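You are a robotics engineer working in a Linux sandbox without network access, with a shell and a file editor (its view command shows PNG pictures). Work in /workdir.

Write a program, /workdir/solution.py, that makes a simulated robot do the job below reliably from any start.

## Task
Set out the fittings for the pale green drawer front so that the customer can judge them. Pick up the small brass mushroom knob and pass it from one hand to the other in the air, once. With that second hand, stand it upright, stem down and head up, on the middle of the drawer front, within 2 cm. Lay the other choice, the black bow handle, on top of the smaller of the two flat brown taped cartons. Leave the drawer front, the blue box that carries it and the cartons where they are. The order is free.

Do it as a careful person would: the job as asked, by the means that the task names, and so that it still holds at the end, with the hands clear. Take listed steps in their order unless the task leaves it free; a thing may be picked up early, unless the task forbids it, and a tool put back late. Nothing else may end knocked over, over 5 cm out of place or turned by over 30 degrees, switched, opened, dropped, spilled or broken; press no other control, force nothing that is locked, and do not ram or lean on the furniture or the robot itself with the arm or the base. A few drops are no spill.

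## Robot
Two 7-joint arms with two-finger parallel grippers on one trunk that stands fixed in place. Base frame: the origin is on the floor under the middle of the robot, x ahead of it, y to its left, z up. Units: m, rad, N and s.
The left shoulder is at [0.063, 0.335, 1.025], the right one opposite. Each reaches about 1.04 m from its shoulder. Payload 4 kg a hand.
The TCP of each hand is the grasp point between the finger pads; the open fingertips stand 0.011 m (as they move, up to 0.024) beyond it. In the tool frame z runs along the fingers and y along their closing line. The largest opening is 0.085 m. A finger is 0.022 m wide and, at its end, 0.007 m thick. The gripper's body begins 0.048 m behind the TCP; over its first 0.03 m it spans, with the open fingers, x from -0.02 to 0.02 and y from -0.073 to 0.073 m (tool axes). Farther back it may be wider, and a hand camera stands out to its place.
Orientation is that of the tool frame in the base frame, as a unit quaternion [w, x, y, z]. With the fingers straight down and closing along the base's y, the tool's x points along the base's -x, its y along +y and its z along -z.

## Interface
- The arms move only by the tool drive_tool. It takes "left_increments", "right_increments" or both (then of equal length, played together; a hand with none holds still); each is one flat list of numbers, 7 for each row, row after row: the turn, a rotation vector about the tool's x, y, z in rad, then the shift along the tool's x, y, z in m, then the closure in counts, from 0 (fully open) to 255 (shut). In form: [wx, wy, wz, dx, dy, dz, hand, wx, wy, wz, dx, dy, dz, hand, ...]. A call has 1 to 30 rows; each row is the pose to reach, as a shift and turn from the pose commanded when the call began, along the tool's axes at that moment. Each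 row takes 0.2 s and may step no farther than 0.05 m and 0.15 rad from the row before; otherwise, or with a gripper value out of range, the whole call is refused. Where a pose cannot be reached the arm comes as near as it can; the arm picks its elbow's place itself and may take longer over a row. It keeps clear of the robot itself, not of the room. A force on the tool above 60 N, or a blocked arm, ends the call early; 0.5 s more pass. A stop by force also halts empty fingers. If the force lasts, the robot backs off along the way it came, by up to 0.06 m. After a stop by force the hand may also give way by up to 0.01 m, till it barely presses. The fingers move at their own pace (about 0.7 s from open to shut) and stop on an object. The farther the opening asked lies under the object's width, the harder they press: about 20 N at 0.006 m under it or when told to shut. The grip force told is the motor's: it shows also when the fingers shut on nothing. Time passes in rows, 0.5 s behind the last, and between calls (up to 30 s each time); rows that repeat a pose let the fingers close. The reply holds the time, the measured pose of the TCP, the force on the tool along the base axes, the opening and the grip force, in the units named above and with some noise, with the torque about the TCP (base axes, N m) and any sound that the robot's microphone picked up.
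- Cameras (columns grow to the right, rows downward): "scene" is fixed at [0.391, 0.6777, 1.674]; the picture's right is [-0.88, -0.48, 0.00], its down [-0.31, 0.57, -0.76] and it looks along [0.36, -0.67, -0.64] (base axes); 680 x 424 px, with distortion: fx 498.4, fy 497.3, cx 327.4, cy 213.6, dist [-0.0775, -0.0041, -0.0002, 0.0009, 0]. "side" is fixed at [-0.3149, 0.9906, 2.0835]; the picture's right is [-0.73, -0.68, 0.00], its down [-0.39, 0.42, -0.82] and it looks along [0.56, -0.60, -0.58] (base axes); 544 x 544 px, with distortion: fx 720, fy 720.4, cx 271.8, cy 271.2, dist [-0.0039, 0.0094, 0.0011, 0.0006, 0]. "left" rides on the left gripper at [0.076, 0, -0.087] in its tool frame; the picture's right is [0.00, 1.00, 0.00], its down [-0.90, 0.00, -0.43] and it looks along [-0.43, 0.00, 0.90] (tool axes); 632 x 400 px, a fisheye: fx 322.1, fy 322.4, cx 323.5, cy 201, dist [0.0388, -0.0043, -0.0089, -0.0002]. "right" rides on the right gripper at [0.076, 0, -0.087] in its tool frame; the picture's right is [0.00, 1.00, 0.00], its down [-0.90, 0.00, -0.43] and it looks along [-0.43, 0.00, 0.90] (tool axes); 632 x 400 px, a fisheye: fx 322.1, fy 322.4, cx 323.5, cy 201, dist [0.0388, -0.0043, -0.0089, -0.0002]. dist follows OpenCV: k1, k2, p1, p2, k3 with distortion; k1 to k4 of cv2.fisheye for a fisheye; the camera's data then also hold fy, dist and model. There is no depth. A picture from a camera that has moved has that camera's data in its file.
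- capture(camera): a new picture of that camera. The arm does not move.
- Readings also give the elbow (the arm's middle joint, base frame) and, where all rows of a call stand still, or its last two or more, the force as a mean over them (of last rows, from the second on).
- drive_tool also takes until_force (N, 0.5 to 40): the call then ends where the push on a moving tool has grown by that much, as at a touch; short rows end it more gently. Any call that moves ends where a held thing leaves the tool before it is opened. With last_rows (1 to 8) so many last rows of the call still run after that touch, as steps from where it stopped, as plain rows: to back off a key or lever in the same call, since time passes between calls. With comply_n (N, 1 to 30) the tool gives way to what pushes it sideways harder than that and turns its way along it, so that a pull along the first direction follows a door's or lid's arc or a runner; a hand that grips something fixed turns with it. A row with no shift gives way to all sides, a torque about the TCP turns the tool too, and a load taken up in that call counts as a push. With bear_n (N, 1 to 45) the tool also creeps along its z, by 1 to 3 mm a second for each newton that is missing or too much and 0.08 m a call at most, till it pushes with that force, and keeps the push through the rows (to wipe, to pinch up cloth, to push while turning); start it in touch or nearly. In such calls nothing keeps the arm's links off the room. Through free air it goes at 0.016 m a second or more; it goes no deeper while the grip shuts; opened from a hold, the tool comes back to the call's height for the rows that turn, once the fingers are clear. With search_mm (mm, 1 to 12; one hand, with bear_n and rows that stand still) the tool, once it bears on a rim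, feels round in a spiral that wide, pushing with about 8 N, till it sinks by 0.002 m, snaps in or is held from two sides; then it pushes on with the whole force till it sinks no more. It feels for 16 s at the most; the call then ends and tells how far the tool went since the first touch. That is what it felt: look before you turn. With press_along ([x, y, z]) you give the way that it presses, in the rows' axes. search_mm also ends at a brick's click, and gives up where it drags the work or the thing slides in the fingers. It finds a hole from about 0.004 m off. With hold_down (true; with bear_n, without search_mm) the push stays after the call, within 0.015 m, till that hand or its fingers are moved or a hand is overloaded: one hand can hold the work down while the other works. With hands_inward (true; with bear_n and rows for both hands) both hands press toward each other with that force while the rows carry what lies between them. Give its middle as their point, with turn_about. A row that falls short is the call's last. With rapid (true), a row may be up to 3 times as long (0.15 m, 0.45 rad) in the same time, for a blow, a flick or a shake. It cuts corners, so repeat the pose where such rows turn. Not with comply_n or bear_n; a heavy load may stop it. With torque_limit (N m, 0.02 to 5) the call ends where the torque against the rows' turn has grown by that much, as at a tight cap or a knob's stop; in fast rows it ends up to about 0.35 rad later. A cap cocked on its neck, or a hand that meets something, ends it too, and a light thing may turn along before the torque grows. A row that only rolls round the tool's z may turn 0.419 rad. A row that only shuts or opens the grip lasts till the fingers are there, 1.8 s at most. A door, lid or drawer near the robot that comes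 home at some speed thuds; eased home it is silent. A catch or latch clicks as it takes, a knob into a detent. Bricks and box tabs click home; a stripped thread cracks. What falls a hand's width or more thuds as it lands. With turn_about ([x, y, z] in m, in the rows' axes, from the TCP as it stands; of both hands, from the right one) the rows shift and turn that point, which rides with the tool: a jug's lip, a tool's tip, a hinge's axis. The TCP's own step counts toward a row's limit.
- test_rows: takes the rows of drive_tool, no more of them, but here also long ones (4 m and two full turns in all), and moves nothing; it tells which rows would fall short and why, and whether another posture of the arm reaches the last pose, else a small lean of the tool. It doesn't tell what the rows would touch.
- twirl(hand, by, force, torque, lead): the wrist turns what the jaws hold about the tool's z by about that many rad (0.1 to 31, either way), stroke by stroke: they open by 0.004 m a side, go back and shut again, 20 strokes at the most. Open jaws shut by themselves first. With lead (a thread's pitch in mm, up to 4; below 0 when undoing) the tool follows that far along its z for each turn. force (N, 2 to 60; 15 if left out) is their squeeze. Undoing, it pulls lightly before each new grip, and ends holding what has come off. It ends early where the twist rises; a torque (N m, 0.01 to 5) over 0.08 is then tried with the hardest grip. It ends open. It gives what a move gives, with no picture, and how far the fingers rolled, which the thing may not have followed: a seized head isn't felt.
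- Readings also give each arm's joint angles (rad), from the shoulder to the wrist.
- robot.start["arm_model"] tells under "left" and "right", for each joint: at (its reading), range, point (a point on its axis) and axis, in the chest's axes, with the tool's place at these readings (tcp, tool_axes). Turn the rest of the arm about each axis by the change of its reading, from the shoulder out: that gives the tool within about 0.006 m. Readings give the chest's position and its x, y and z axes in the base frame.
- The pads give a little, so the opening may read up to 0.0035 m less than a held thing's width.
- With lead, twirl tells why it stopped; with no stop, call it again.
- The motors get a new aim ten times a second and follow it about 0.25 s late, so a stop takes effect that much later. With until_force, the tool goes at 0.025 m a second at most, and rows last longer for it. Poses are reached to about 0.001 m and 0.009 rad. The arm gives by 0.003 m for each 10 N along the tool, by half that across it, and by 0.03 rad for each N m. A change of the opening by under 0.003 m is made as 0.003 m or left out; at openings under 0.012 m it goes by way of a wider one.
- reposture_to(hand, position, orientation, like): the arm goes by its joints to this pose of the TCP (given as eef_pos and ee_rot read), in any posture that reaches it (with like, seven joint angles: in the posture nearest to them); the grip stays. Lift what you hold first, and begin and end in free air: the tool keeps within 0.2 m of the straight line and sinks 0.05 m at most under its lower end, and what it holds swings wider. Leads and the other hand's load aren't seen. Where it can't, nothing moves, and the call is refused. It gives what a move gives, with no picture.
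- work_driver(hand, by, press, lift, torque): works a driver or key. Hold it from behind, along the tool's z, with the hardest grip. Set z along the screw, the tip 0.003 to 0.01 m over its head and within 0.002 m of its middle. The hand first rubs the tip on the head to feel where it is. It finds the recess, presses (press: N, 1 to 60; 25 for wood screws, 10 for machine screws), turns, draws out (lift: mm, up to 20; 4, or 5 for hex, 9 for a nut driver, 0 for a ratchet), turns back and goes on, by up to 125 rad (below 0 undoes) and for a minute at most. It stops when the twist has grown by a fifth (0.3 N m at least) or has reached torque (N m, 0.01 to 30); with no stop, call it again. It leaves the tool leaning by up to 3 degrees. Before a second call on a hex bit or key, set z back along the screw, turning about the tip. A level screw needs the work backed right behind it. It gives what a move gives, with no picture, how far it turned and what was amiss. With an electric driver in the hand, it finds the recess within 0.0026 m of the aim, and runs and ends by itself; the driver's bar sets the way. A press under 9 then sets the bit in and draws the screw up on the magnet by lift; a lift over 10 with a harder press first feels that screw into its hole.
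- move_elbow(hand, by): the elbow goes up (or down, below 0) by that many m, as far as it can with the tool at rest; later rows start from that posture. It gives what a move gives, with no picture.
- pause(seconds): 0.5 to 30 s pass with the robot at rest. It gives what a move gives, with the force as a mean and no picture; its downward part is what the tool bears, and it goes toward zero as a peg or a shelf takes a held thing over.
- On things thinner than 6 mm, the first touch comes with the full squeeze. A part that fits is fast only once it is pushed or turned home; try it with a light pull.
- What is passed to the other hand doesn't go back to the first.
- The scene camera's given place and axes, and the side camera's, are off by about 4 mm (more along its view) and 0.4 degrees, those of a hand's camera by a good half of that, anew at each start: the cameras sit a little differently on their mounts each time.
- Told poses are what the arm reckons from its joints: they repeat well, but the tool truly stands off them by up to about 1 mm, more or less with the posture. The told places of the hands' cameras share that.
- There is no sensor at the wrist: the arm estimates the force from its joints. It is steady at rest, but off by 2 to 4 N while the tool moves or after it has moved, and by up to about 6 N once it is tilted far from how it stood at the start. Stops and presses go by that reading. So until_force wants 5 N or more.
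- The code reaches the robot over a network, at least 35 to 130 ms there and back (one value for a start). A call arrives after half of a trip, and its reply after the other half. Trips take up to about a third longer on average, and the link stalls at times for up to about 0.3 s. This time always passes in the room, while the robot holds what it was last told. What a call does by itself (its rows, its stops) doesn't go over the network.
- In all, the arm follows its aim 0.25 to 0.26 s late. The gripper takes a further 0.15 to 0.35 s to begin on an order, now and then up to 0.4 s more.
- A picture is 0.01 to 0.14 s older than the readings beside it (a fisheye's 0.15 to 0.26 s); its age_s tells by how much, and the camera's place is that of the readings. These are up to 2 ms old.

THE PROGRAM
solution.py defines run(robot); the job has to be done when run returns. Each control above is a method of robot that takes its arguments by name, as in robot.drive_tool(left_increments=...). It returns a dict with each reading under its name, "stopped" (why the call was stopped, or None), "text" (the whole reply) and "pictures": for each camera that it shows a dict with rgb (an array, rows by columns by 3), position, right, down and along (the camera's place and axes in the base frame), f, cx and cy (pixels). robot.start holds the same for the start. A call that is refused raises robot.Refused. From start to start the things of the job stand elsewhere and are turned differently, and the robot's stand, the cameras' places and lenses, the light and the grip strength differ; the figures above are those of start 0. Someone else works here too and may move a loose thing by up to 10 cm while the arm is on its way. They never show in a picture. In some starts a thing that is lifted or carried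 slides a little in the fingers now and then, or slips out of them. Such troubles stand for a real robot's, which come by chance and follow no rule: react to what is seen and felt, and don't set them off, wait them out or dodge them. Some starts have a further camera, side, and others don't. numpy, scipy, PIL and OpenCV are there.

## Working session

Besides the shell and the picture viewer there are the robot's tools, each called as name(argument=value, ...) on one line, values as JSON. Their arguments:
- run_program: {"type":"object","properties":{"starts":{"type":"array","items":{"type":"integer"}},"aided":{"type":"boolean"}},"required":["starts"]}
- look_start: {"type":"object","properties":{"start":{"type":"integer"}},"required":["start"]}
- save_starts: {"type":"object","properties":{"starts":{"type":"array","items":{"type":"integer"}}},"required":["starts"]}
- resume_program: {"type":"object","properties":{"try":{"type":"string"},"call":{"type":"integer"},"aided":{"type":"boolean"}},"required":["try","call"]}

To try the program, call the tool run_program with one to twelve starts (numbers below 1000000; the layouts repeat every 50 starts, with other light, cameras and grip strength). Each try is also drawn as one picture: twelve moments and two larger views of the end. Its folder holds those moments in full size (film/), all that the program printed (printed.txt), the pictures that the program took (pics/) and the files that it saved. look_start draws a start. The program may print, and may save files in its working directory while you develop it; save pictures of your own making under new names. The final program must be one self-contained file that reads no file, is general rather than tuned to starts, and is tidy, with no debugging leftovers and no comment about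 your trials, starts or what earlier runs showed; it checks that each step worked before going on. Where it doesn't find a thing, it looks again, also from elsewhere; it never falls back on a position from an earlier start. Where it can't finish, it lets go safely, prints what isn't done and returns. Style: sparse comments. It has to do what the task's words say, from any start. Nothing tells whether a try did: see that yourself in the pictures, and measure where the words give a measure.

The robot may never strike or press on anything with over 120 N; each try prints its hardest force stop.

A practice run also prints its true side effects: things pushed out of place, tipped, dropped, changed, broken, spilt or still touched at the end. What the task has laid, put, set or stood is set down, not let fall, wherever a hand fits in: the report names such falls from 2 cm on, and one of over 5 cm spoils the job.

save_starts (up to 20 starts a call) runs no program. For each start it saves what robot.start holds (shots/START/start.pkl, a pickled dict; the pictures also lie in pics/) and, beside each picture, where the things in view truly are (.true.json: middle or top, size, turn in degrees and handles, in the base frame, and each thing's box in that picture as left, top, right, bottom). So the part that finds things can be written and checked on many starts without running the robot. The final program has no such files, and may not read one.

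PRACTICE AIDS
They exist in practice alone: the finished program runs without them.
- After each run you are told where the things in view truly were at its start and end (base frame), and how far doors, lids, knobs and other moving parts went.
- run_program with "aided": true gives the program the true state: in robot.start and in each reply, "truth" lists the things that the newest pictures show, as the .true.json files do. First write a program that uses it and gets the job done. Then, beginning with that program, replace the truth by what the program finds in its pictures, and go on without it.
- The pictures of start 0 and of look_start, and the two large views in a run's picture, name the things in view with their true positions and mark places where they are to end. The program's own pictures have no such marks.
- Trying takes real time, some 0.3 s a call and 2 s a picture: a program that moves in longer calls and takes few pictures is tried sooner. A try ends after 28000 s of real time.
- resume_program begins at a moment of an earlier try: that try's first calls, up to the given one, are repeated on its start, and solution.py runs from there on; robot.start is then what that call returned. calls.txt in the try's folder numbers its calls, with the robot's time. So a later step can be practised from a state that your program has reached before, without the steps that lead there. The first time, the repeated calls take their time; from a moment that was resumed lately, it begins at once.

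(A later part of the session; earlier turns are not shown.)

run_program(starts=[43,4,20,24,29,16,0,1,2,3,12,32], aided=true)

```text
start 43: the program ran to its end; ended at 198 s after 95 calls; force stops 0; side effects: none; picture: runs/023_start43/film.png
truly, at the start (base frame, m): brass knob middle [0.896, 0.412, 0.988], turned 68.0 degrees; drawer front middle [0.82, 0.13, 1.058], turned 0.0 degrees; bow handle middle [0.684, -0.427, 0.876], turned 58.0 degrees; runner kit carton middle [0.858, 0.147, 0.947], turned -90.0 degrees
truly, at the end (base frame, m): brass knob middle [0.813, 0.125, 1.08], turned 28.0 degrees; drawer front middle [0.82, 0.13, 1.058], turned 0.0 degrees; bow handle middle [0.856, -0.057, 0.981], turned 8.0 degrees; runner kit carton middle [0.858, 0.147, 0.947], turned -90.0 degrees
truly, parts that move: lunch box lid turns from 0 (shut) to 105 (open) degrees: -0 at the start, -0 to -0 on the way, -0 at the end
['Done.']

start 4: the program ran to its end; ended at 195 s after 98 calls; force stops 0; side effects: none; picture: runs/023_start4/film.png
truly, at the start (base frame, m): brass knob middle [0.902, 0.366, 0.988], turned 143.0 degrees; drawer front middle [0.87, 0.18, 1.058], turned 0.0 degrees; bow handle middle [0.646, -0.671, 0.876], turned 147.0 degrees; runner kit carton middle [0.908, 0.197, 0.947], turned -90.0 degrees
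truly, at the end (base frame, m): brass knob middle [0.86, 0.176, 1.08], turned 104.0 degrees; drawer front middle [0.87, 0.18, 1.058], turned 0.0 degrees; bow handle middle [0.895, -0.004, 0.981], turned -168.0 degrees; runner kit carton middle [0.908, 0.197, 0.947], turned -90.0 degrees
truly, parts that move: lunch box lid turns from 0 (shut) to 105 (open) degrees: -0 at the start, -0 to -0 on the way, -0 at the end; oven mode dial turns from 0 (shut) to 120 (open) degrees: 0 at the start, 0 to 0 on the way, 0 at the end; hood filter flap turns from 0 (shut) to 70 (open) degrees: 0 at the start, 0 to 0 on the way, 0 at the end
['Done.']

start 20: the program ran to its end; ended at 188 s after 96 calls; force stops 0; side effects: none; picture: runs/023_start20/film.png
truly, at the start (base frame, m): brass knob middle [0.93, 0.357, 0.988], turned 110.0 degrees; drawer front middle [0.82, 0.18, 1.058], turned 0.0 degrees; bow handle middle [0.489, -0.602, 0.876], turned 68.0 degrees; runner kit carton middle [0.858, 0.197, 0.947], turned -90.0 degrees
truly, at the end (base frame, m): brass knob middle [0.812, 0.175, 1.08], turned 73.0 degrees; drawer front middle [0.82, 0.18, 1.058], turned 0.0 degrees; bow handle middle [0.844, -0.016, 0.981], turned -167.0 degrees; runner kit carton middle [0.858, 0.197, 0.947], turned -90.0 degrees
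truly, parts that move: lunch box lid turns from 0 (shut) to 105 (open) degrees: -0 at the start, -0 to -0 on the way, -0 at the end; oven mode dial turns from 0 (shut) to 120 (open) degrees: 0 at the start, 0 to 0 on the way, 0 at the end; oven temperature dial turns from 0 (shut) to 270 (open) degrees: 0 at the start, 0 to 0 on the way, 0 at the end; hood filter flap turns from 0 (shut) to 70 (open) degrees: 0 at the start, 0 to 0 on the way, 0 at the end
['Done.']

start 24: the program ran to its end; ended at 214 s after 106 calls; force stops 0; side effects: none; picture: runs/023_start24/film.png
truly, at the start (base frame, m): brass knob middle [0.97, 0.113, 0.988], turned -69.0 degrees; drawer front middle [0.82, 0.03, 1.058], turned 0.0 degrees; bow handle middle [0.658, -0.624, 0.876], turned 99.0 degrees; runner kit carton middle [0.858, 0.047, 0.947], turned -90.0 degrees
truly, at the end (base frame, m): brass knob middle [0.804, 0.014, 1.08], turned -109.0 degrees; drawer front middle [0.81, 0.02, 1.058], turned -1.0 degrees; bow handle middle [0.864, -0.155, 0.981], turned -167.0 degrees; runner kit carton middle [0.858, 0.047, 0.947], turned -90.0 degrees
truly, parts that move: lunch box lid turns from 0 (shut) to 105 (open) degrees: -0 at the start, -0 to -0 on the way, -0 at the end; oven mode dial turns from 0 (shut) to 120 (open) degrees: 0 at the start, 0 to 0 on the way, 0 at the end
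['Setback: the handle is not where it was', 'Setback: the fingers met something on the way to the knob', 'Done.']

start 29: the program ran to its end; ended at 193 s after 98 calls; force stops 0; side effects: none; picture: runs/023_start29/film.png
truly, at the start (base frame, m): brass knob middle [0.963, -0.394, 0.988], turned -95.0 degrees; drawer front middle [0.672, -0.488, 1.058], turned -45.0 degrees; bow handle middle [0.014, -0.87, 0.876], turned -21.0 degrees; runner kit carton middle [0.711, -0.503, 0.947], turned -134.0 degrees; lunch box lid middle [0.684, -0.5, 1.042], turned to -0.0 degrees (shut 0.0, open 105.0); lunch box middle [0.686, -0.502, 0.996], turned -135.0 degrees
truly, at the end (base frame, m): brass knob middle [0.668, -0.478, 1.08], turned -25.0 degrees; drawer front middle [0.672, -0.488, 1.058], turned -45.0 degrees; bow handle middle [0.564, -0.651, 0.981], turned -33.0 degrees; runner kit carton middle [0.711, -0.503, 0.947], turned -134.0 degrees
truly, parts that move: lunch box lid turns from 0 (shut) to 105 (open) degrees: -0 at the start, -0 to -0 on the way, -0 at the end; oven mode dial turns from 0 (shut) to 120 (open) degrees: 0 at the start, 0 to 0 on the way, 0 at the end; oven temperature dial turns from 0 (shut) to 270 (open) degrees: 0 at the start, 0 to 0 on the way, 0 at the end
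['Setback: the handle is not where it was', 'Done.']

start 16: the program ran to its end; ended at 233 s after 120 calls; force stops 0; side effects: none; picture: runs/023_start16/film.png
truly, at the start (base frame, m): brass knob middle [0.856, 0.488, 0.988], turned -25.0 degrees; drawer front middle [0.77, 0.28, 1.058], turned 0.0 degrees; bow handle middle [0.511, -0.58, 0.876], turned 165.0 degrees; runner kit carton middle [0.808, 0.297, 0.947], turned -90.0 degrees
truly, at the end (base frame, m): brass knob middle [0.762, 0.274, 1.08], turned -68.0 degrees; drawer front middle [0.77, 0.28, 1.058], turned 0.0 degrees; bow handle middle [0.799, 0.088, 0.981], turned -159.0 degrees; runner kit carton middle [0.808, 0.297, 0.947], turned -90.0 degrees; lunch box lid middle [0.787, 0.28, 1.042], turned to -0.0 degrees (shut 0.0, open 105.0)
truly, parts that move: lunch box lid turns from 0 (shut) to 105 (open) degrees: -0 at the start, -0 to -0 on the way, -0 at the end; oven mode dial turns from 0 (shut) to 120 (open) degrees: 0 at the start, 0 to 0 on the way, 0 at the end; hood filter flap turns from 0 (shut) to 70 (open) degrees: 0 at the start, 0 to 0 on the way, 0 at the end
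['Setback: right hand: stopped in row 6 (right hand): the h', 'Done.']

start 0: the program ran to its end; ended at 285 s after 153 calls; force stops 0; side effects: none; picture: runs/023_start0/film.png
truly, at the start (base frame, m): brass knob middle [0.975, 0.231, 0.988], turned -159.0 degrees; drawer front middle [0.87, 0.08, 1.058], turned 0.0 degrees; bow handle middle [0.521, -0.641, 0.876], turned 137.0 degrees; runner kit carton middle [0.908, 0.097, 0.947], turned -90.0 degrees
truly, at the end (base frame, m): brass knob middle [0.863, 0.076, 1.08], turned 178.0 degrees; drawer front middle [0.87, 0.08, 1.058], turned 0.0 degrees; bow handle middle [0.911, -0.105, 0.981], turned -164.0 degrees; runner kit carton middle [0.908, 0.097, 0.947], turned -90.0 degrees
truly, parts that move: lunch box lid turns from 0 (shut) to 105 (open) degrees: -0 at the start, -0 to -0 on the way, -0 at the end; oven temperature dial turns from 0 (shut) to 270 (open) degrees: 0 at the start, 0 to 0 on the way, 0 at the end; oven mode dial turns from 0 (shut) to 120 (open) degrees: 0 at the start, 0 to 0 on the way, 0 at the end; hood filter flap turns from 0 (shut) to 70 (open) degrees: 0 at the start, 0 to 0 on the way, 0 at the end
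['Setback: right hand: stopped in row 19 (right hand): the ', 'Setback: right hand: stopped in row 6 (right hand): the h', 'Setback: left hand: stopped in row 5 (left hand): the hel', 'Done.']

start 1: the program ran to its end; ended at 238 s after 135 calls; force stops 0; side effects: none; picture: runs/023_start1/film.png
truly, at the start (base frame, m): brass knob middle [0.808, 0.469, 0.988], turned -35.0 degrees; drawer front middle [0.77, 0.28, 1.058], turned 0.0 degrees; bow handle middle [0.749, -0.508, 0.876], turned -175.0 degrees; runner kit carton middle [0.808, 0.297, 0.947], turned -90.0 degrees
truly, at the end (base frame, m): brass knob middle [0.765, 0.275, 1.08], turned -68.0 degrees; drawer front middle [0.77, 0.28, 1.058], turned 0.0 degrees; bow handle middle [0.81, 0.097, 0.981], turned -169.0 degrees; runner kit carton middle [0.808, 0.297, 0.947], turned -90.0 degrees; lunch box lid middle [0.787, 0.28, 1.042], turned to -0.0 degrees (shut 0.0, open 105.0)
truly, parts that move: lunch box lid turns from 0 (shut) to 105 (open) degrees: -0 at the start, -0 to -0 on the way, -0 at the end; hood filter flap turns from 0 (shut) to 70 (open) degrees: 0 at the start, 0 to 0 on the way, 0 at the end
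['Setback: right hand: stopped in row 2 (right hand): the h', 'Setback: right hand: stopped in row 12 (right hand): the ', 'Done.']

start 2: the program ran to its end; ended at 200 s after 99 calls; force stops 0; side effects: none; picture: runs/023_start2/film.png
truly, at the start (base frame, m): brass knob middle [0.884, 0.346, 0.988], turned -161.0 degrees; drawer front middle [0.82, 0.13, 1.058], turned 0.0 degrees; bow handle middle [0.497, -0.231, 0.876], turned -50.0 degrees; runner kit carton middle [0.858, 0.147, 0.947], turned -90.0 degrees
truly, at the end (base frame, m): brass knob middle [0.812, 0.127, 1.08], turned 171.0 degrees; drawer front middle [0.82, 0.13, 1.058], turned 0.0 degrees; bow handle middle [0.837, -0.069, 0.981], turned 18.0 degrees; runner kit carton middle [0.858, 0.147, 0.947], turned -89.0 degrees
truly, parts that move: lunch box lid turns from 0 (shut) to 105 (open) degrees: -0 at the start, -0 to -0 on the way, -0 at the end; oven temperature dial turns from 0 (shut) to 270 (open) degrees: 0 at the start, 0 to 0 on the way, 0 at the end
['Done.']

start 3: the program ran to its end; ended at 186 s after 95 calls; force stops 0; side effects: none; picture: runs/023_start3/film.png
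truly, at the start (base frame, m): brass knob middle [0.892, 0.28, 0.988], turned 12.0 degrees; drawer front middle [0.82, 0.13, 1.058], turned 0.0 degrees; bow handle middle [0.765, -0.482, 0.876], turned 148.0 degrees; runner kit carton middle [0.858, 0.147, 0.947], turned -90.0 degrees
truly, at the end (base frame, m): brass knob middle [0.813, 0.126, 1.08], turned 12.0 degrees; drawer front middle [0.82, 0.13, 1.058], turned 0.0 degrees; bow handle middle [0.856, -0.053, 0.981], turned -169.0 degrees; runner kit carton middle [0.858, 0.147, 0.947], turned -90.0 degrees
truly, parts that move: lunch box lid turns from 0 (shut) to 105 (open) degrees: -0 at the start, -0 to -0 on the way, -0 at the end; oven temperature dial turns from 0 (shut) to 270 (open) degrees: 0 at the start, 0 to 0 on the way, 0 at the end
['Done.']

start 12: the program ran to its end; ended at 213 s after 120 calls; force stops 0; side effects: none; picture: runs/023_start12/film.png
truly, at the start (base frame, m): brass knob middle [0.875, 0.509, 0.988], turned -160.0 degrees; drawer front middle [0.77, 0.28, 1.058], turned 0.0 degrees; bow handle middle [0.817, -0.353, 0.876], turned 95.0 degrees; runner kit carton middle [0.808, 0.297, 0.947], turned -90.0 degrees
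truly, at the end (base frame, m): brass knob middle [0.763, 0.274, 1.08], turned 147.0 degrees; drawer front middle [0.77, 0.28, 1.058], turned 0.0 degrees; bow handle middle [0.81, 0.101, 0.991], turned -170.0 degrees; runner kit carton middle [0.808, 0.297, 0.947], turned -90.0 degrees; lunch box lid middle [0.787, 0.28, 1.042], turned to -0.0 degrees (shut 0.0, open 105.0)
truly, parts that move: lunch box lid turns from 0 (shut) to 105 (open) degrees: -0 at the start, -0 to -0 on the way, -0 at the end; hood filter flap turns from 0 (shut) to 70 (open) degrees: 0 at the start, 0 to 0 on the way, 0 at the end
['Setback: the handle is not where it was', 'Setback: right hand: stopped in row 3 (right hand): the h', 'Done.']

start 32: the program ran to its end; ended at 225 s after 108 calls; force stops 0; side effects: none; picture: runs/023_start32/film.png
truly, at the start (base frame, m): brass knob middle [0.957, 0.301, 0.988], turned -53.0 degrees; drawer front middle [0.82, 0.18, 1.058], turned 0.0 degrees; bow handle middle [0.513, -0.492, 0.876], turned -138.0 degrees; runner kit carton middle [0.858, 0.197, 0.947], turned -90.0 degrees
truly, at the end (base frame, m): brass knob middle [0.811, 0.178, 1.08], turned -7.0 degrees; drawer front middle [0.82, 0.18, 1.058], turned 0.0 degrees; bow handle middle [0.845, -0.018, 0.981], turned -167.0 degrees; runner kit carton middle [0.858, 0.197, 0.947], turned -89.0 degrees
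truly, parts that move: lunch box lid turns from 0 (shut) to 105 (open) degrees: -0 at the start, -0 to -0 on the way, -0 at the end; oven mode dial turns from 0 (shut) to 120 (open) degrees: 0 at the start, 0 to 0 on the way, 0 at the end; oven temperature dial turns from 0 (shut) to 270 (open) degrees: 0 at the start, 0 to 0 on the way, 0 at the end; hood filter flap turns from 0 (shut) to 70 (open) degrees: 0 at the start, 0 to 0 on the way, 0 at the end
['Setback: the handle is not where it was', 'Done.']
```

```bash
cd /workdir; cp -r src work/src_v023; cat work/show.sh; cat work/dig.sh; work/show.sh 023_start12 1 60 200
```

```text
#!/bin/bash
# show.sh RUN_startS from to : log lines between call numbers
awk -v a=$2 -v b=$3 '/^[0-9]+ /{n=$1} n>=a&&n<=b' /workdir/runs/$1/dev.txt | grep -v "capture\|off [0-9]\.[0-9] mm" | sed 's/; the commanded.*//; s/ F \[[^]]*\]//; s/route<//; s/<search_views//; s/<search//; s/| true \(\[[^]]*\]\)/T\1/; s/the force on the tool changed.*/force/' | cut -c1-${4:-175}
#!/bin/bash
# digest of runs: setbacks, stops, odd fits
for d in /workdir/runs/$1*; do echo "== $(basename $d) $(grep -o '^[0-9]* t[0-9]*' $d/dev.txt | tail -1)"; python3 - $d <<'P'
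import sys,re
L=open(sys.argv[1]+'/dev.txt').read().split('\n'); n=''; out=[]
for l in L:
    m=re.match(r'(\d+) ',l)
    if m: n=m.group(1)
    if 'left the tool' in l and not l.startswith('!!'): out.append('%s slip %s %s %s'%(n,l.split()[2],l.split()[3][-22:],re.search(r'\[[^]]*\]',l).group(0)))
    elif l.startswith('!!') and 'left the tool' not in l and 'Done.' not in l: out.append(n+' '+l[3:90])
    elif 'NO ROUTE' in l and '0.011 ' in l: out.append(n+l[2:50])
    elif 'STOP' in l and 'changed by as much' not in l: out.append(n+' '+l[l.index('STOP'):][:70])
    elif (m:=re.search(r'\| err \[([^]]*)\]',l)) and max(abs(float(x)) for x in m.group(1).split())>3.5: out.append(n+' '+l.split()[0]+' err '+m.group(1))
    elif 'guess None' in l: out.append(n+' '+l.split()[0]+' guess None '+l[-14:])
print('; '.join(out)[:1500])
P
done
1 t7 L unwind<survey 0 [0.472, 0.397, 1.305] q [-0.1, -0.4, 0.0, 1.8, -0.0, 0.7, 0.0] w85.3   
2 t15 R unwind<survey 0 [0.478, -0.397, 1.305] q [-0.2, -0.4, 0.0, 1.8, -0.0, 0.7, 0.1] w85.3   
7 t19 L go<look_at 6 [0.611, 0.415, 1.225] q [-0.1, 0.1, 0.0, 1.4, -0.0, 0.9, 0.0] w85.3   
8 t21 L go<look_at 5 [0.557, 0.308, 1.231] q [-0.0, -0.1, -0.1, 1.7, -0.0, 0.7, 0.0] w85.3   
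   measured [0.3  0.14] moved [0.4 0.6] yaw 0.0 err [1.4 0.1]
   measured [0.262 0.58 ] moved [1.  1.3] yaw 0.8 err [2.4 1.4]
   measured [0.31 0.66] moved [1.5 1.9] yaw 1.6 
   spot_knob  at [0.878 0.511 0.988] tilt 0 az 0 | err [3.3 2.2 0. ] T[0.875, 0.509, 0.988] tilt 0 yaw -160.0 [[0.81, 1.0]]
   spot_handle  at [ 0.82  -0.353  0.876] yaw 95 slope 0 pz 0.0 | err [ 3.5 -0.2  0. ] T[0.817, -0.353, 0.876] tilt 0 yaw 95.0 [[1.57, 1.0]]
11 t25 L rest<go 6 [0.471, 0.398, 1.305] q [-0.1, -0.4, 0.0, 1.8, -0.0, 0.7, 0.0] w85.3   cpu 2.0
12 t27 R go<look_at 6 [0.617, -0.418, 1.224] q [-0.2, 0.1, -0.0, 1.4, -0.0, 0.9, 0.0] w85.3   
13 t30 R go<look_at 9 [0.704, -0.349, 0.98] q [-0.1, 0.5, -0.0, 1.8, 0.0, 0.2, -0.0] w85.3   
   spot_handle  at [ 0.817 -0.353  0.876] yaw 95 slope 0 pz 0.0 | err [-0.3 -0.   0. ] T[0.817, -0.353, 0.876] tilt 0 yaw 95.0 [[1.58, 1.0]]
15 t33 R jaws<pick 1 [0.703, -0.349, 0.98] q [-0.1, 0.5, -0.0, 1.8, 0.0, 0.2, -0.0] w42.3   cpu 1.9
16 t36 R go<pick 11 [0.807, -0.296, 0.945] q [0.5, 1.3, 0.9, 0.3, -0.1, 1.5, -1.4] w42.3   
   spot_handle guess None T[0.865, -0.384, 0.876] tilt 0 yaw 95.0 [[0.02, 0.92]]
!! Setback: the handle is not where it was
18 t40 R go<look_at 11 [0.7, -0.349, 0.986] q [-0.1, 0.4, -0.0, 1.8, 0.1, 0.2, -0.0] w42.3   
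   spot_handle  at [ 0.865 -0.385  0.876] yaw 95 slope 0 pz 0.0 | err [ 0.2 -1.3  0. ] T[0.865, -0.384, 0.876] tilt 0 yaw 95.0 [[1.62, 1.0]]
20 t44 R go<pick 9 [0.842, -0.335, 0.946] q [0.5, 1.2, 0.9, 0.7, -0.1, 1.1, -1.1] w42.3   cpu 1.5
   spot_handle guess at [ 0.866 -0.385  0.876] yaw 95 slope 0 pz 0.0 | err [ 0.5 -1.3  0. ] T[0.865, -0.384, 0.876] tilt 0 yaw 95.0 [[1.25, 0.87]]
22 t46 R line<pick 6 [0.858, -0.358, 0.918] q [0.4, 1.2, 0.9, 0.7, -0.1, 1.1, -1.1] w42.3   
   spot_handle guess at [ 0.865 -0.385  0.876] yaw 95 slope 0 pz 0.0 | err [-0.2 -1.3  0. ] T[0.865, -0.384, 0.876] tilt 0 yaw 95.0 [[1.23, 0.86]]
24 t48 R touch<reach<pick 9 [0.87, -0.376, 0.897] q [0.4, 1.2, 0.9, 0.6, -0.1, 1.0, -1.1] w42.3   
   spot_handle guess at [ 0.865 -0.385  0.876] yaw 95 slope 0 pz 0.0 | err [-0.2 -1.3  0. ] T[0.865, -0.384, 0.876] tilt 0 yaw 95.0 [[1.35, 0.64]]
26 t50 R jaws<grip<pick 1 [0.871, -0.376, 0.904] q [0.4, 1.2, 0.9, 0.6, -0.1, 1.0, -1.1] w9.6   
27 t51 R grip<pick 2 [0.871, -0.376, 0.904] q [0.4, 1.2, 0.9, 0.6, -0.1, 1.0, -1.1] w9.6   
28 t52 R line<carry 5 [0.87, -0.375, 0.91] q [0.4, 1.2, 0.9, 0.6, -0.1, 1.1, -1.1] w0.0 STOP stopped in row 3 (right hand): the held thing left the tool
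!! Setback: right hand: stopped in row 3 (right hand): the held thing left the tool
30 t55 R withdraw<back_off 8 [0.849, -0.346, 0.945] q [0.5, 1.2, 0.9, 0.7, -0.1, 1.1, -1.1] w0.0   
31 t56 R jaws<look_at<examine<sightings 1 [0.849, -0.347, 0.945] q [0.5, 1.2, 0.9, 0.7, -0.1, 1.1, -1.1] w43.5   
32 t58 R go<look_at 3 [0.807, -0.358, 0.958] q [0.5, 0.9, 0.8, 1.3, -0.0, 0.5, -0.8] w43.5   
33 t59 R go<look_at 3 [0.766, -0.366, 0.971] q [0.3, 0.6, 0.4, 1.6, 0.1, 0.2, -0.4] w43.5   
34 t60 R go<look_at 3 [0.738, -0.375, 0.98] q [-0.1, 0.5, -0.0, 1.7, 0.2, 0.1, -0.1] w43.5   
36 t62 R go<look_at 4 [0.749, -0.43, 0.98] q [-0.8, 0.8, -0.9, 1.5, 0.2, 0.4, 0.6] w43.5   
37 t65 R raise_elbow<mind_elbow<go<look_at<examine 0 [0.749, -0.43, 0.98] q [-0.5, 0.6, -0.2, 1.5, -0.9, 0.5, 1.4] w43.5   
38 t66 R go<look_at 2 [0.752, -0.444, 0.979] q [-0.5, 0.7, -0.2, 1.4, -0.9, 0.6, 1.5] w43.5   
   spot_handle  at [ 0.89  -0.378  0.886] yaw 111 slope 0 pz 1.0 | err [-0.5 -0.4  0. ] T[0.89, -0.378, 0.886] tilt 90 yaw 111.0 [[1.5, 1.0], [1.51, 1.0]]
40 t70 R go<pick 1 [0.76, -0.434, 0.976] q [-0.5, 0.7, -0.2, 1.5, -0.9, 0.5, 1.4] w40.9   cpu 2.5
41 t71 R go<pick 2 [0.777, -0.415, 0.97] q [-0.3, 0.6, -0.1, 1.6, -1.0, 0.2, 1.2] w40.9   
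42 t73 R go<pick 3 [0.801, -0.386, 0.959] q [0.4, 0.7, 0.6, 1.5, -1.0, 0.2, 0.6] w40.9   
43 t76 R go<pick 7 [0.851, -0.326, 0.941] q [0.6, 1.4, 1.5, 0.7, -0.7, 1.1, -0.9] w40.9   
   spot_handle guess at [ 0.889 -0.378  0.886] yaw 111 slope 0 pz 1.0 | err [-0.7 -0.5  0. ] T[0.89, -0.378, 0.886] tilt 90 yaw 111.0 [[1.27, 1.0]]
45 t78 R line<pick 5 [0.869, -0.351, 0.914] q [0.6, 1.4, 1.5, 0.7, -0.7, 1.1, -0.9] w40.9   
   spot_handle guess at [ 0.89  -0.378  0.886] yaw 111 slope 0 pz 1.0 | err [-0.4 -0.4  0. ] T[0.89, -0.378, 0.886] tilt 90 yaw 111.0 [[1.31, 0.94]]
47 t81 R touch<reach<pick 9 [0.883, -0.369, 0.896] q [0.5, 1.4, 1.5, 0.6, -0.8, 1.1, -1.0] w40.9   
   spot_handle guess at [ 0.89  -0.378  0.886] yaw 111 slope 0 pz 1.0 | err [-0.5 -0.4  0. ] T[0.89, -0.378, 0.886] tilt 90 yaw 111.0 [[1.53, 0.69]]
49 t82 R jaws<grip<pick 1 [0.883, -0.369, 0.897] q [0.5, 1.4, 1.5, 0.6, -0.8, 1.1, -1.0] w11.9   
50 t83 R grip<pick 2 [0.883, -0.369, 0.897] q [0.5, 1.4, 1.5, 0.6, -0.8, 1.1, -1.0] w11.9   
51 t85 R line<carry 5 [0.883, -0.37, 0.913] q [0.5, 1.4, 1.5, 0.6, -0.8, 1.1, -0.9] w11.9   
52 t92 R go<carry 26 [0.802, 0.077, 1.027] q [0.7, 0.9, 0.6, 1.3, -1.7, 0.5, 0.6] w11.9   
53 t94 R touch<lower 9 [0.803, 0.077, 1.006] q [0.7, 0.9, 0.6, 1.3, -1.8, 0.5, 0.7] w11.9   
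54 t95 R jaws<lower 1 [0.803, 0.077, 1.006] q [0.7, 0.9, 0.6, 1.3, -1.8, 0.5, 0.7] w29.9   
55 t98 R withdraw<lower 11 [0.755, 0.04, 1.045] q [0.8, 0.7, 0.7, 1.5, -1.8, 0.6, 0.8] w29.9   
56 t99 R jaws<look_at<examine<sightings 1 [0.755, 0.04, 1.045] q [0.8, 0.7, 0.7, 1.5, -1.8, 0.6, 0.8] w44.1   
57 t102 R go<look_at 11 [0.74, -0.035, 1.085] q [0.5, 0.7, 0.7, 1.1, -1.3, 1.2, 1.4] w44.1   
   measured [0.3  0.14] kept err [1.4 0.1]
   spot_handle  at [0.81  0.102 0.991] yaw 10 slope 0 pz 1.0 | err [0.5 0.8 0. ] T[0.81, 0.101, 0.991] tilt 90 yaw -170.0 [[1.45, 1.0]]
59 t108 R rest<go 16 [0.478, -0.398, 1.304] q [0.3, -0.4, 0.2, 1.8, 0.3, 0.7, -0.3] w44.1   cpu 1.8
60 t110 L go<look_at 6 [0.61, 0.418, 1.224] q [-0.1, 0.1, 0.1, 1.4, -0.0, 0.9, 0.0] w85.3   
```

```bash
cd /workdir; cat src/c_plans.py
```

```text
# Planning

KNOB_JAWS, TIGHT_JAWS, PASS_JAWS, HANDLE_JAWS, LAYING_JAWS = 0.044, 0.038, 0.048, 0.042, 0.03
AXIAL_HOLD, SLANT_HOLD, TIP_HOLD = np.array([(0, 0, 0.011), (0.002, 0, 0.013), (-0.003, 0, 0.017)])
HANDLE_HOLD, PASS_HOLD, PASS_DIP = 0.015 * UP, np.array([0.0035, 0.0, 0.013]), np.radians(14)
PAD_GRID = np.array([(x, 0, z) for x in np.arange(-0.009, 0.0091, 0.0005) for z in np.arange(-0.012, -0.0019, 0.0005)])
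GOOD_GAP, LEAST_GAP, LEAST_ARM_GAP = 0.010, 0.002, 0.062
GIVER_STOPS = [(name, dip) for dip in (90, 30) for name in ("upright", "inverted", "lying")]
TAKER_STOPS = [("upright", 30)] + [(name, dip) for name in ("lying", "inverted") for dip in (90, 60, 30)]


def best_plan(room, chain, options, penalty):
    """The cheapest of (cost, pose, ...) options once a costly penalty (None: no good) is added."""
    best, best_cost = None, np.inf
    options = [(cost + room.misgiving(pose), pose, *more) for cost, pose, *more in options]
    for cost, pose, *more in sorted(options, key=lambda option: option[0]):
        if cost >= best_cost - 0.05:
            break
        extra = penalty(pose, *more)
        if extra is not None and cost + extra < best_cost and (joints := chain.posture(pose)) is not None:
            gap = room.arm_gap(chain, joints)
            cost += extra + 80 * max(0, 0.11 - gap) + 5 * max(0, abs(joints[::2]).max() - 1.8)
            if gap > LEAST_ARM_GAP and cost < best_cost:
                best, best_cost = (pose, *more), cost
    return best and (best_cost, *best)


def approach_penalty(room, chain, pose, widths, least=LEAST_GAP, backs=(0.02, 0.045, 0.07)):
    """A cost for the tightest place on the way along the fingers to a pose."""
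    if chain.stretch(backed(pose, backs[-1])) < MIN_REACH:
        return None
    gap = np.inf
    for back, width in [(0, w) for w in widths] + [(b, widths[0]) for b in backs]:
        gap = min(gap, room.gap(chain.within_reach(backed(pose, back)), width))
        if gap < least:
            return None
    return 8 * (max(0, GOOD_GAP - gap) / GOOD_GAP) ** 2


def plan_lift(room, pose, width, load):
    """Straight up for choice; aslant where something hangs over the hand."""
    ways = [0 * X] + [level(heading(pose.R[:, 1]) + a) for a in degrees(90, -90, 45, -45, 135, -135)]
    lifts = [shifted(pose, rise * UP + 0.02 * way) for rise in (0.018, 0.007) for way in ways]
    return max(lifts, key=lambda lift: min(0.005, *(room.gap(step, width, load) for step in blend(pose, lift, (0.5, 1)))))


def pad_hold(R, height, width, wish):
    """The place between the pads, nearest to the wish, to hold a point at this height with the pads clear of the top below."""
    tip = fingertip(width) * UP
    corners = tip + np.array([(x, y, 0) for x in (-0.011, 0.011) for y in (-width / 2 - 0.007, width / 2 + 0.007)])
    lowest = (corners @ R[2]).min() - 0.001
    if wish @ R[2] - lowest <= height:
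        return wish
    holds = tip + PAD_GRID
    holds = holds[holds @ R[2] - lowest <= height]
    return holds[np.linalg.norm(holds - wish, axis=1).argmin()] if len(holds) else None


def plan_view(room, chain, target, swing=0.0, distance=0.26):
    """A pose in free air from which the hand's camera sees the place round a point."""
    options, place = [], target + ring_points([(0.016, 0)], 6)
    for turned, steep in product(np.radians(np.arange(-60, 61, 15)), np.radians(np.arange(25, 91, 5))):
        R = aim(chain.bearing(target) + turned, steep - np.radians(12))
        sight = aim(chain.bearing(target) + turned, steep)[:, 2]
        for far in distance + np.arange(0, 0.31, 0.03):
            if chain.reaches(pose := pose_at(target - far * sight, R, CAMERA_AT)):
                options.append((chain.strain(pose) + 2 * abs(turned - swing) + 2 * abs(steep - 0.96) + 8 * far, pose))

    def penalty(pose):
        if room.gap(pose, KNOB_JAWS) < 0.04:
            return None
        return 4 * np.any([block.hides(pose.p + pose.R @ CAMERA_AT, place) for block in room.blocks()], 0).mean()

    return best_plan(room, chain, options, penalty)


def hold_angle(axis):
    """The knob's axis in the tool: 0 with the head to the camera, 90 degrees with it to the palm."""
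    return np.arctan2(-axis[2], axis[0])


def held_axis(angle):
    return np.array([np.cos(angle), 0, -np.sin(angle)])


def knob_grips(chain, knob, dips=np.radians(np.r_[20:70:5, 70:121:10])):
    """Grips on the knob as (cost, pose): across the rim of its head or, if it lies, from any side."""
    bearing, ground = chain.bearing(knob.head), knob.head[2] - rest_height(knob.axis)
    if is_lying(knob):
        grips = [(heading(knob.axis) + skew, dip, 0, 12 * abs(wrapped(skew, np.pi)), knob.head - 0.008 * abs(np.sin(skew)) * knob.axis)
                 for skew in np.radians(np.arange(0, 360, 10)) for dip in dips]
    else:
        grips = [(bearing + swing, dip, roll, 6 * abs(roll), knob.head)
                 for swing in np.radians(np.arange(-90, 91, 6)) for dip in dips
                 for roll in (degrees(0, -11, 11, -22, 22) if dip < 1 and knob.axis[2] > 0 else [0])]
    for azimuth, dip, roll, cost, point in grips:
        R = aim(azimuth, dip, roll)
        if dip > 1.2:
            wishes = [(0, AXIAL_HOLD), (1.8, AXIAL_HOLD + 0.006 * X), (1.8, AXIAL_HOLD - 0.006 * X)]
        else:
            wishes = [(0, AXIAL_HOLD if dip > 0.65 else SLANT_HOLD), (3, TIP_HOLD)]
        for extra, wish in wishes:
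            hold = pad_hold(R, point[2] - ground, KNOB_WIDTH, wish)
            if hold is not None and chain.reaches(pose := pose_at(point, R, hold)):
                yield cost + extra + chain.strain(pose) + 0.5 * (1 - np.cos(azimuth - bearing)), pose


def resting_ways(axis):
    """For each way in which the held knob can be set down, the tool's axes that do it."""
    ways = {}
    for name, end in (("upright", axis), ("inverted", -axis)):
        dip = hold_angle(end)
        if abs(axis[1]) < 0.45 and 0 < dip < 2:
            ways[name] = turn_between(aim(0, dip) @ end, UP) @ aim(0, dip)
    dips = np.radians(np.arange(22, 129, 4))
    slopes = axis[0] * np.cos(dips) - axis[2] * np.sin(dips)
    best = np.argmin(abs(slopes - np.sin(LYING_SLOPE)) + 0.1 * abs(dips - 1))
    if -0.1 < slopes[best] < 0.56:
        ways["lying"] = aim(0, dips[best])
    return ways


def resting_dips(axis):
    return {name: np.arctan2(-R[2, 2], R[0, 2]) for name, R in resting_ways(axis).items()}


def can_pass(held):
    return abs(held.axis[2]) > 0.985 and abs(held.head[0]) < 0.0035


def giver_wish(held):
    """How far a hold is from one that serves for the pass."""
    if can_pass(held):
        return 12 * np.linalg.norm(held.axis[:2])
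    dips = resting_dips(held.axis)
    flat = max(dips.get("upright", 0), dips.get("inverted", 0))
    return 6 + 2 * abs(flat - 0.9) if flat > 0.34 else 14 if "lying" in dips else 40


def taker_wish(held):
    """How far a hold is from one that stands the knob on the drawer front."""
    dips = resting_dips(held.axis)
    if dips.get("upright", 0) > 0.2:
        return min(8, 12 * abs(dips["upright"] - 0.4))
    return 14 + 2 * abs(dips["lying"] - 0.9) if "lying" in dips else 22 if "inverted" in dips else 40


def plan_knob_pick(room, chain, knob, wish):
    """The best grip on the knob as (cost, pose, opening); in a tight corner the hand may brush what is near."""
    options = [(cost + wish(knob_in_tool(knob, pose)), pose) for cost, pose in knob_grips(chain, knob)]
    options = [(cost + 2 * (jaws < KNOB_JAWS), pose, jaws) for cost, pose in options for jaws in (KNOB_JAWS, TIGHT_JAWS)]
    for least in (LEAST_GAP, -0.008):
        if plan := best_plan(room, chain, options, lambda pose, jaws: approach_penalty(room, chain, pose, (jaws, KNOB_WIDTH), least)):
            return plan
    return None


def plan_standing(room, chain, held, spot, axes, leans=(0,), shorts=(0,)):
    """The pose that sets a held knob on a spot; if need be leaning a little, or short of the spot."""
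    bearing, options = chain.bearing(spot), []
    for lean in leans:
        leaning = turn(Y, lean) @ axes
        axis = leaning @ held.axis
        down = KNOB_HEIGHT if axis[2] > 0.9 else 0.006
        base = spot + UP * (rest_height(axis) - down * axis[2])
        for azimuth, short in product(bearing + np.radians(np.arange(-100, 101, 4)), shorts):
            pose = pose_at(base - short * level(bearing), turn(UP, azimuth) @ leaning, held.head - down * held.axis)
            if chain.reaches(pose):
                options.append((chain.strain(pose) + 20 * abs(lean) + 400 * short + 2 * (1 - np.cos(azimuth - bearing)), pose))
    plan = best_plan(room, chain, options, lambda pose: approach_penalty(room, chain, pose, (KNOB_JAWS, KNOB_WIDTH), backs=(0.02, 0.05)))
    return plan and plan[1]


def plan_on_front(room, chain, held):
    """The pose that stands the knob on the drawer front, with its foot just short of the drill mark."""
    ways, leans = resting_ways(held.axis), np.radians(np.r_[-9:0:3, 0:11:0.6])
    if "upright" not in ways:
        return None
    return plan_standing(room, chain, held, room.front.top, ways["upright"], leans, (0.008, 0.011, 0.014))


def plan_put_down(room, chain, held, near, stops):
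    """A pose that sets the knob down for a new grip; stops are (way up, dip of that grip), the best first."""
    ways, places = resting_ways(held.axis), []
    for top in (room.small, room.large, room.counter):
        points, frees = room.spots(top, 0.0125 if top is room.large else 0.02)
        costs = 6 * np.linalg.norm(points - near, axis=1) + room.hazard(points, 0.09)
        places += [(point, cost, min(free, 0.07)) for point, cost, free in zip(points, costs, frees) if free > 0.024]
    for name, dip in [(name, np.radians(dip)) for name, dip in stops if name in ways]:
        spots = []
        for point, cost, free in places:
            bearing = chain.bearing(point)
            regrip = pose_at(point + KNOB_HEIGHT * UP, aim(bearing, dip), AXIAL_HOLD)
            if chain.reaches(regrip) and chain.reaches(Pose(point + 0.02 * UP, turn(UP, bearing) @ ways[name])):
                spots.append((cost + 0.3 * chain.strain(regrip) + (0.15 if name == "lying" else 0.05) / free, point))
        spots = [point for _, point in sorted(spots, key=lambda spot: spot[0])]
        for point in spots[:30] + spots[30::15]:
            head = point + KNOB_HEIGHT * UP
            regrips = [(abs(swing), pose_at(head, aim(chain.bearing(point) + swing, dip), AXIAL_HOLD)) for swing in degrees(*range(-90, 91, 6))]
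            if best_plan(room, chain, regrips, lambda pose: approach_penalty(room, chain, pose, (KNOB_JAWS,), 0.007)):
                if pose := plan_standing(room, chain, held, point, ways[name], degrees(0, 4, 8)):
                    return pose
    return None


def crosswise(axis, side):
    """The taker's axes in those of the giver, who holds the knob with its head to the palm or away from it."""
    return aim(side * np.pi / 2, -np.sign(axis[2]) * np.pi / 2).T @ aim(0, PASS_DIP)


def taker_pose(giver, held, side):
    return pose_at(giver.p + giver.R @ held.head, giver.R @ crosswise(held.axis, side), PASS_HOLD)


def plan_pass(room, giver, taker, axis):
    """The giver's pose for the pass, low over the drawer front, and the side that the taker comes from."""
    options, held = [], Knob(AXIAL_HOLD, axis)
    crossings = [(side, crosswise(axis, side)) for side in (-1, 1)]
    rolls = np.radians(np.arange(-60, 61, 10) if axis[2] < 0 else np.r_[-130:-69:10, 70:131:10])
    bearing = taker.bearing(room.front.top)
    for swing, dip, roll in product(np.radians(np.arange(-40, 41, 10)), degrees(-5, 0, 5, 10, 15, 20), rolls):
        R = aim(bearing + swing, dip, roll)
        for side, crossing in crossings:
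            if (first_R := R @ crossing.T)[2, 0] <= 0:
                continue
            for u, rise in product((-0.02, -0.06, -0.1), (0.065, 0.08, 0.095, 0.12)):
                head = room.front.at(u, 0, FRONT_TOP + rise)
                first, second = pose_at(head, first_R, AXIAL_HOLD), pose_at(head, R, PASS_HOLD)
                if taker.reaches(second) and giver.reaches(first) and giver.reaches(backed(first, 0.05)):
                    cost = 30 * rise - 10 * u + abs(roll) + abs(swing) + giver.strain(first) + taker.strain(second)
                    options.append((cost, first, side))

    def penalty(first, side):
        second = taker_pose(first, held, side)
        if min(room.gap(pose, PASS_JAWS) for pose in (first, backed(first, 0.07), second, backed(second, 0.09))) < 0.02:
            return None
        return None if taker.posture(second) is None else 0

    plan = best_plan(room, giver, options, penalty)
    return plan and plan[1:]


def handle_in_tool(handle, pose):
    """The handle in the tool frame, once the pads have turned it square."""
    bar, along = pose.R.T @ (handle.bar - pose.p), pose.R.T @ handle.along
    square = unit(along * (1, 0, 1))
    sides = np.array([Y, -Y, np.cross(square, Y), np.cross(Y, square)])
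    posts = sides[(sides @ turn_between(along, square) @ pose.R.T @ handle.posts).argmax()]
    return Handle(bar + (HANDLE_HOLD - bar) @ along * (along - square), square, posts)


def handle_grips(room, chain, handle):
    """Grips across the bar as (cost, pose, opening), at its middle for choice."""
    for station in (0, -0.04, 0.04):
        point = handle.bar + station * handle.along
        height = max(point[2] - room.height_under(point), BAR_WIDTH / 2)
        for side, skew, dip in product((0, np.pi), degrees(0, -15, 15, -30, 30, -42, 42), np.radians(np.arange(30, 101, 5))):
            azimuth = heading(handle.along) + side + skew
            R = aim(azimuth, dip)
            if chain.reaches(pose := pose_at(point + 0.002 * UP, R, pad_hold(R, height + 0.0012, BAR_WIDTH, HANDLE_HOLD))):
                cost = chain.strain(pose) + 8 * abs(skew) + 150 * abs(station) - 2 * np.cos(azimuth - chain.bearing(point)) - dip
                yield cost, pose, HANDLE_JAWS
                if abs(skew) < 0.3:
                    yield cost + 3, pose, LAYING_JAWS


def plan_laying_on(room, chain, held, top, spots, spread):
    """The pose that lays a held handle well inside the free part of a top; one that is not held flat is tipped on its side."""
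    up = np.cross(held.along, Y)
    flat = turn_between(up * np.sign(up @ (1, 0, -1)), UP)
    flat = turn(UP, np.pi / 2 - heading(-flat[:, 1])) @ flat
    outline, options = handle_points(held), []
    for roll in (0,) if held.posts[1] else (-0.7, 0.7):
        axes = turn(X, roll) @ flat
        height = held.bar @ axes[2] - min((outline @ axes[2]).min(), (np.vstack(hand_points(LAYING_JAWS)) @ axes[2]).min() - 0.0015)
        for spot, swing in product(spots, np.radians(np.arange(-spread, spread + 1, 10))):
            pose = pose_at(spot + UP * height, turn(UP, chain.bearing(spot) + swing) @ axes, held.bar)
            if chain.reaches(shifted(pose, 0.01 * UP)):
                free = room.free_radius(top, pose.p + outline @ pose.R.T).min()
                if free > 0.012:
                    options.append((chain.strain(pose) + 0.08 / min(free, 0.05) + abs(swing), pose))
    return best_plan(room, chain, options, lambda pose: approach_penalty(room, chain, shifted(pose, 0.002 * UP), (LAYING_JAWS, BAR_WIDTH)))


def free_spots(room, top, least, spacing):
    points, free = room.spots(top, spacing)
    return points[free > least]


def plan_laying(room, chain, held, spacing=0.015, spread=90):
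    """Lays the handle on the small carton or, if this grip can't, on the counter where the arm can take it at any slant."""
    if plan := plan_laying_on(room, chain, held, room.small, free_spots(room, room.small, 0.03, spacing), spread):
        return min(plan[0], 9), plan[1]
    spots = free_spots(room, room.counter, 0.09, 0.03)
    spots = spots[np.argsort(abs(np.linalg.norm((spots - chain.shoulder)[:, :2], axis=1) - 0.66))[:25]]
    plan = plan_laying_on(room, chain, held, room.counter, spots, 10)
    return plan and (9, plan[1])


def plan_handle_pick(room, chain, handle):
    """The best grip on the handle that can turn it square and lay it down, as (cost, pose, opening)."""
    least, layings = min(0.004, room.distance(handle_spine(handle))) - 0.001, {}

    def penalty(pose, jaws):
        held = handle_in_tool(handle, pose)
        x, _, z = handle_points(held).T
        if np.any((abs(x) < 0.024) & (z < -0.035)) or room.distance(pose.p + handle_spine(held) @ pose.R.T) < least:
            return None
        tight = approach_penalty(room, chain, pose, (jaws, BAR_WIDTH))
        if tight is None:
            return None
        kind = round(np.degrees(hold_angle(held.along)) % 180 / 5), round(held.bar[0] / 0.03)
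        if kind not in layings:
            layings[kind] = plan_laying(room, chain, held, 0.025, 50)
        return layings[kind] and tight + layings[kind][0]

    return best_plan(room, chain, list(handle_grips(room, chain, handle)), penalty)


def footprint(thing):
    """A box round a loose thing, to keep the hands off it."""
    if isinstance(thing, Knob):
        return Slab(thing.head + UP * (0.03 - rest_height(thing.axis)), 0, (0.042, 0.042), 0.03)
    R = turn(UP, heading(thing.along))
    low, high = np.percentile(handle_points(thing) @ R, (0, 100), axis=0)
    return Slab(R @ np.r_[(low + high)[:2] / 2, high[2] + 0.002], heading(thing.along), (high - low)[:2], (high - low)[2] + 0.008)


def displacement(old, new):
    """The shift and the turn about the vertical between two sightings of a thing."""
    if isinstance(old, Handle):
        return new.bar - old.bar, wrapped(heading(new.along) - heading(old.along), np.pi)
    if abs(new.axis[2] - old.axis[2]) > 0.3:
        return new.head - old.head, np.pi
    return new.head - old.head, wrapped(heading(new.axis) - heading(old.axis)) if is_lying(old) else 0.0
```

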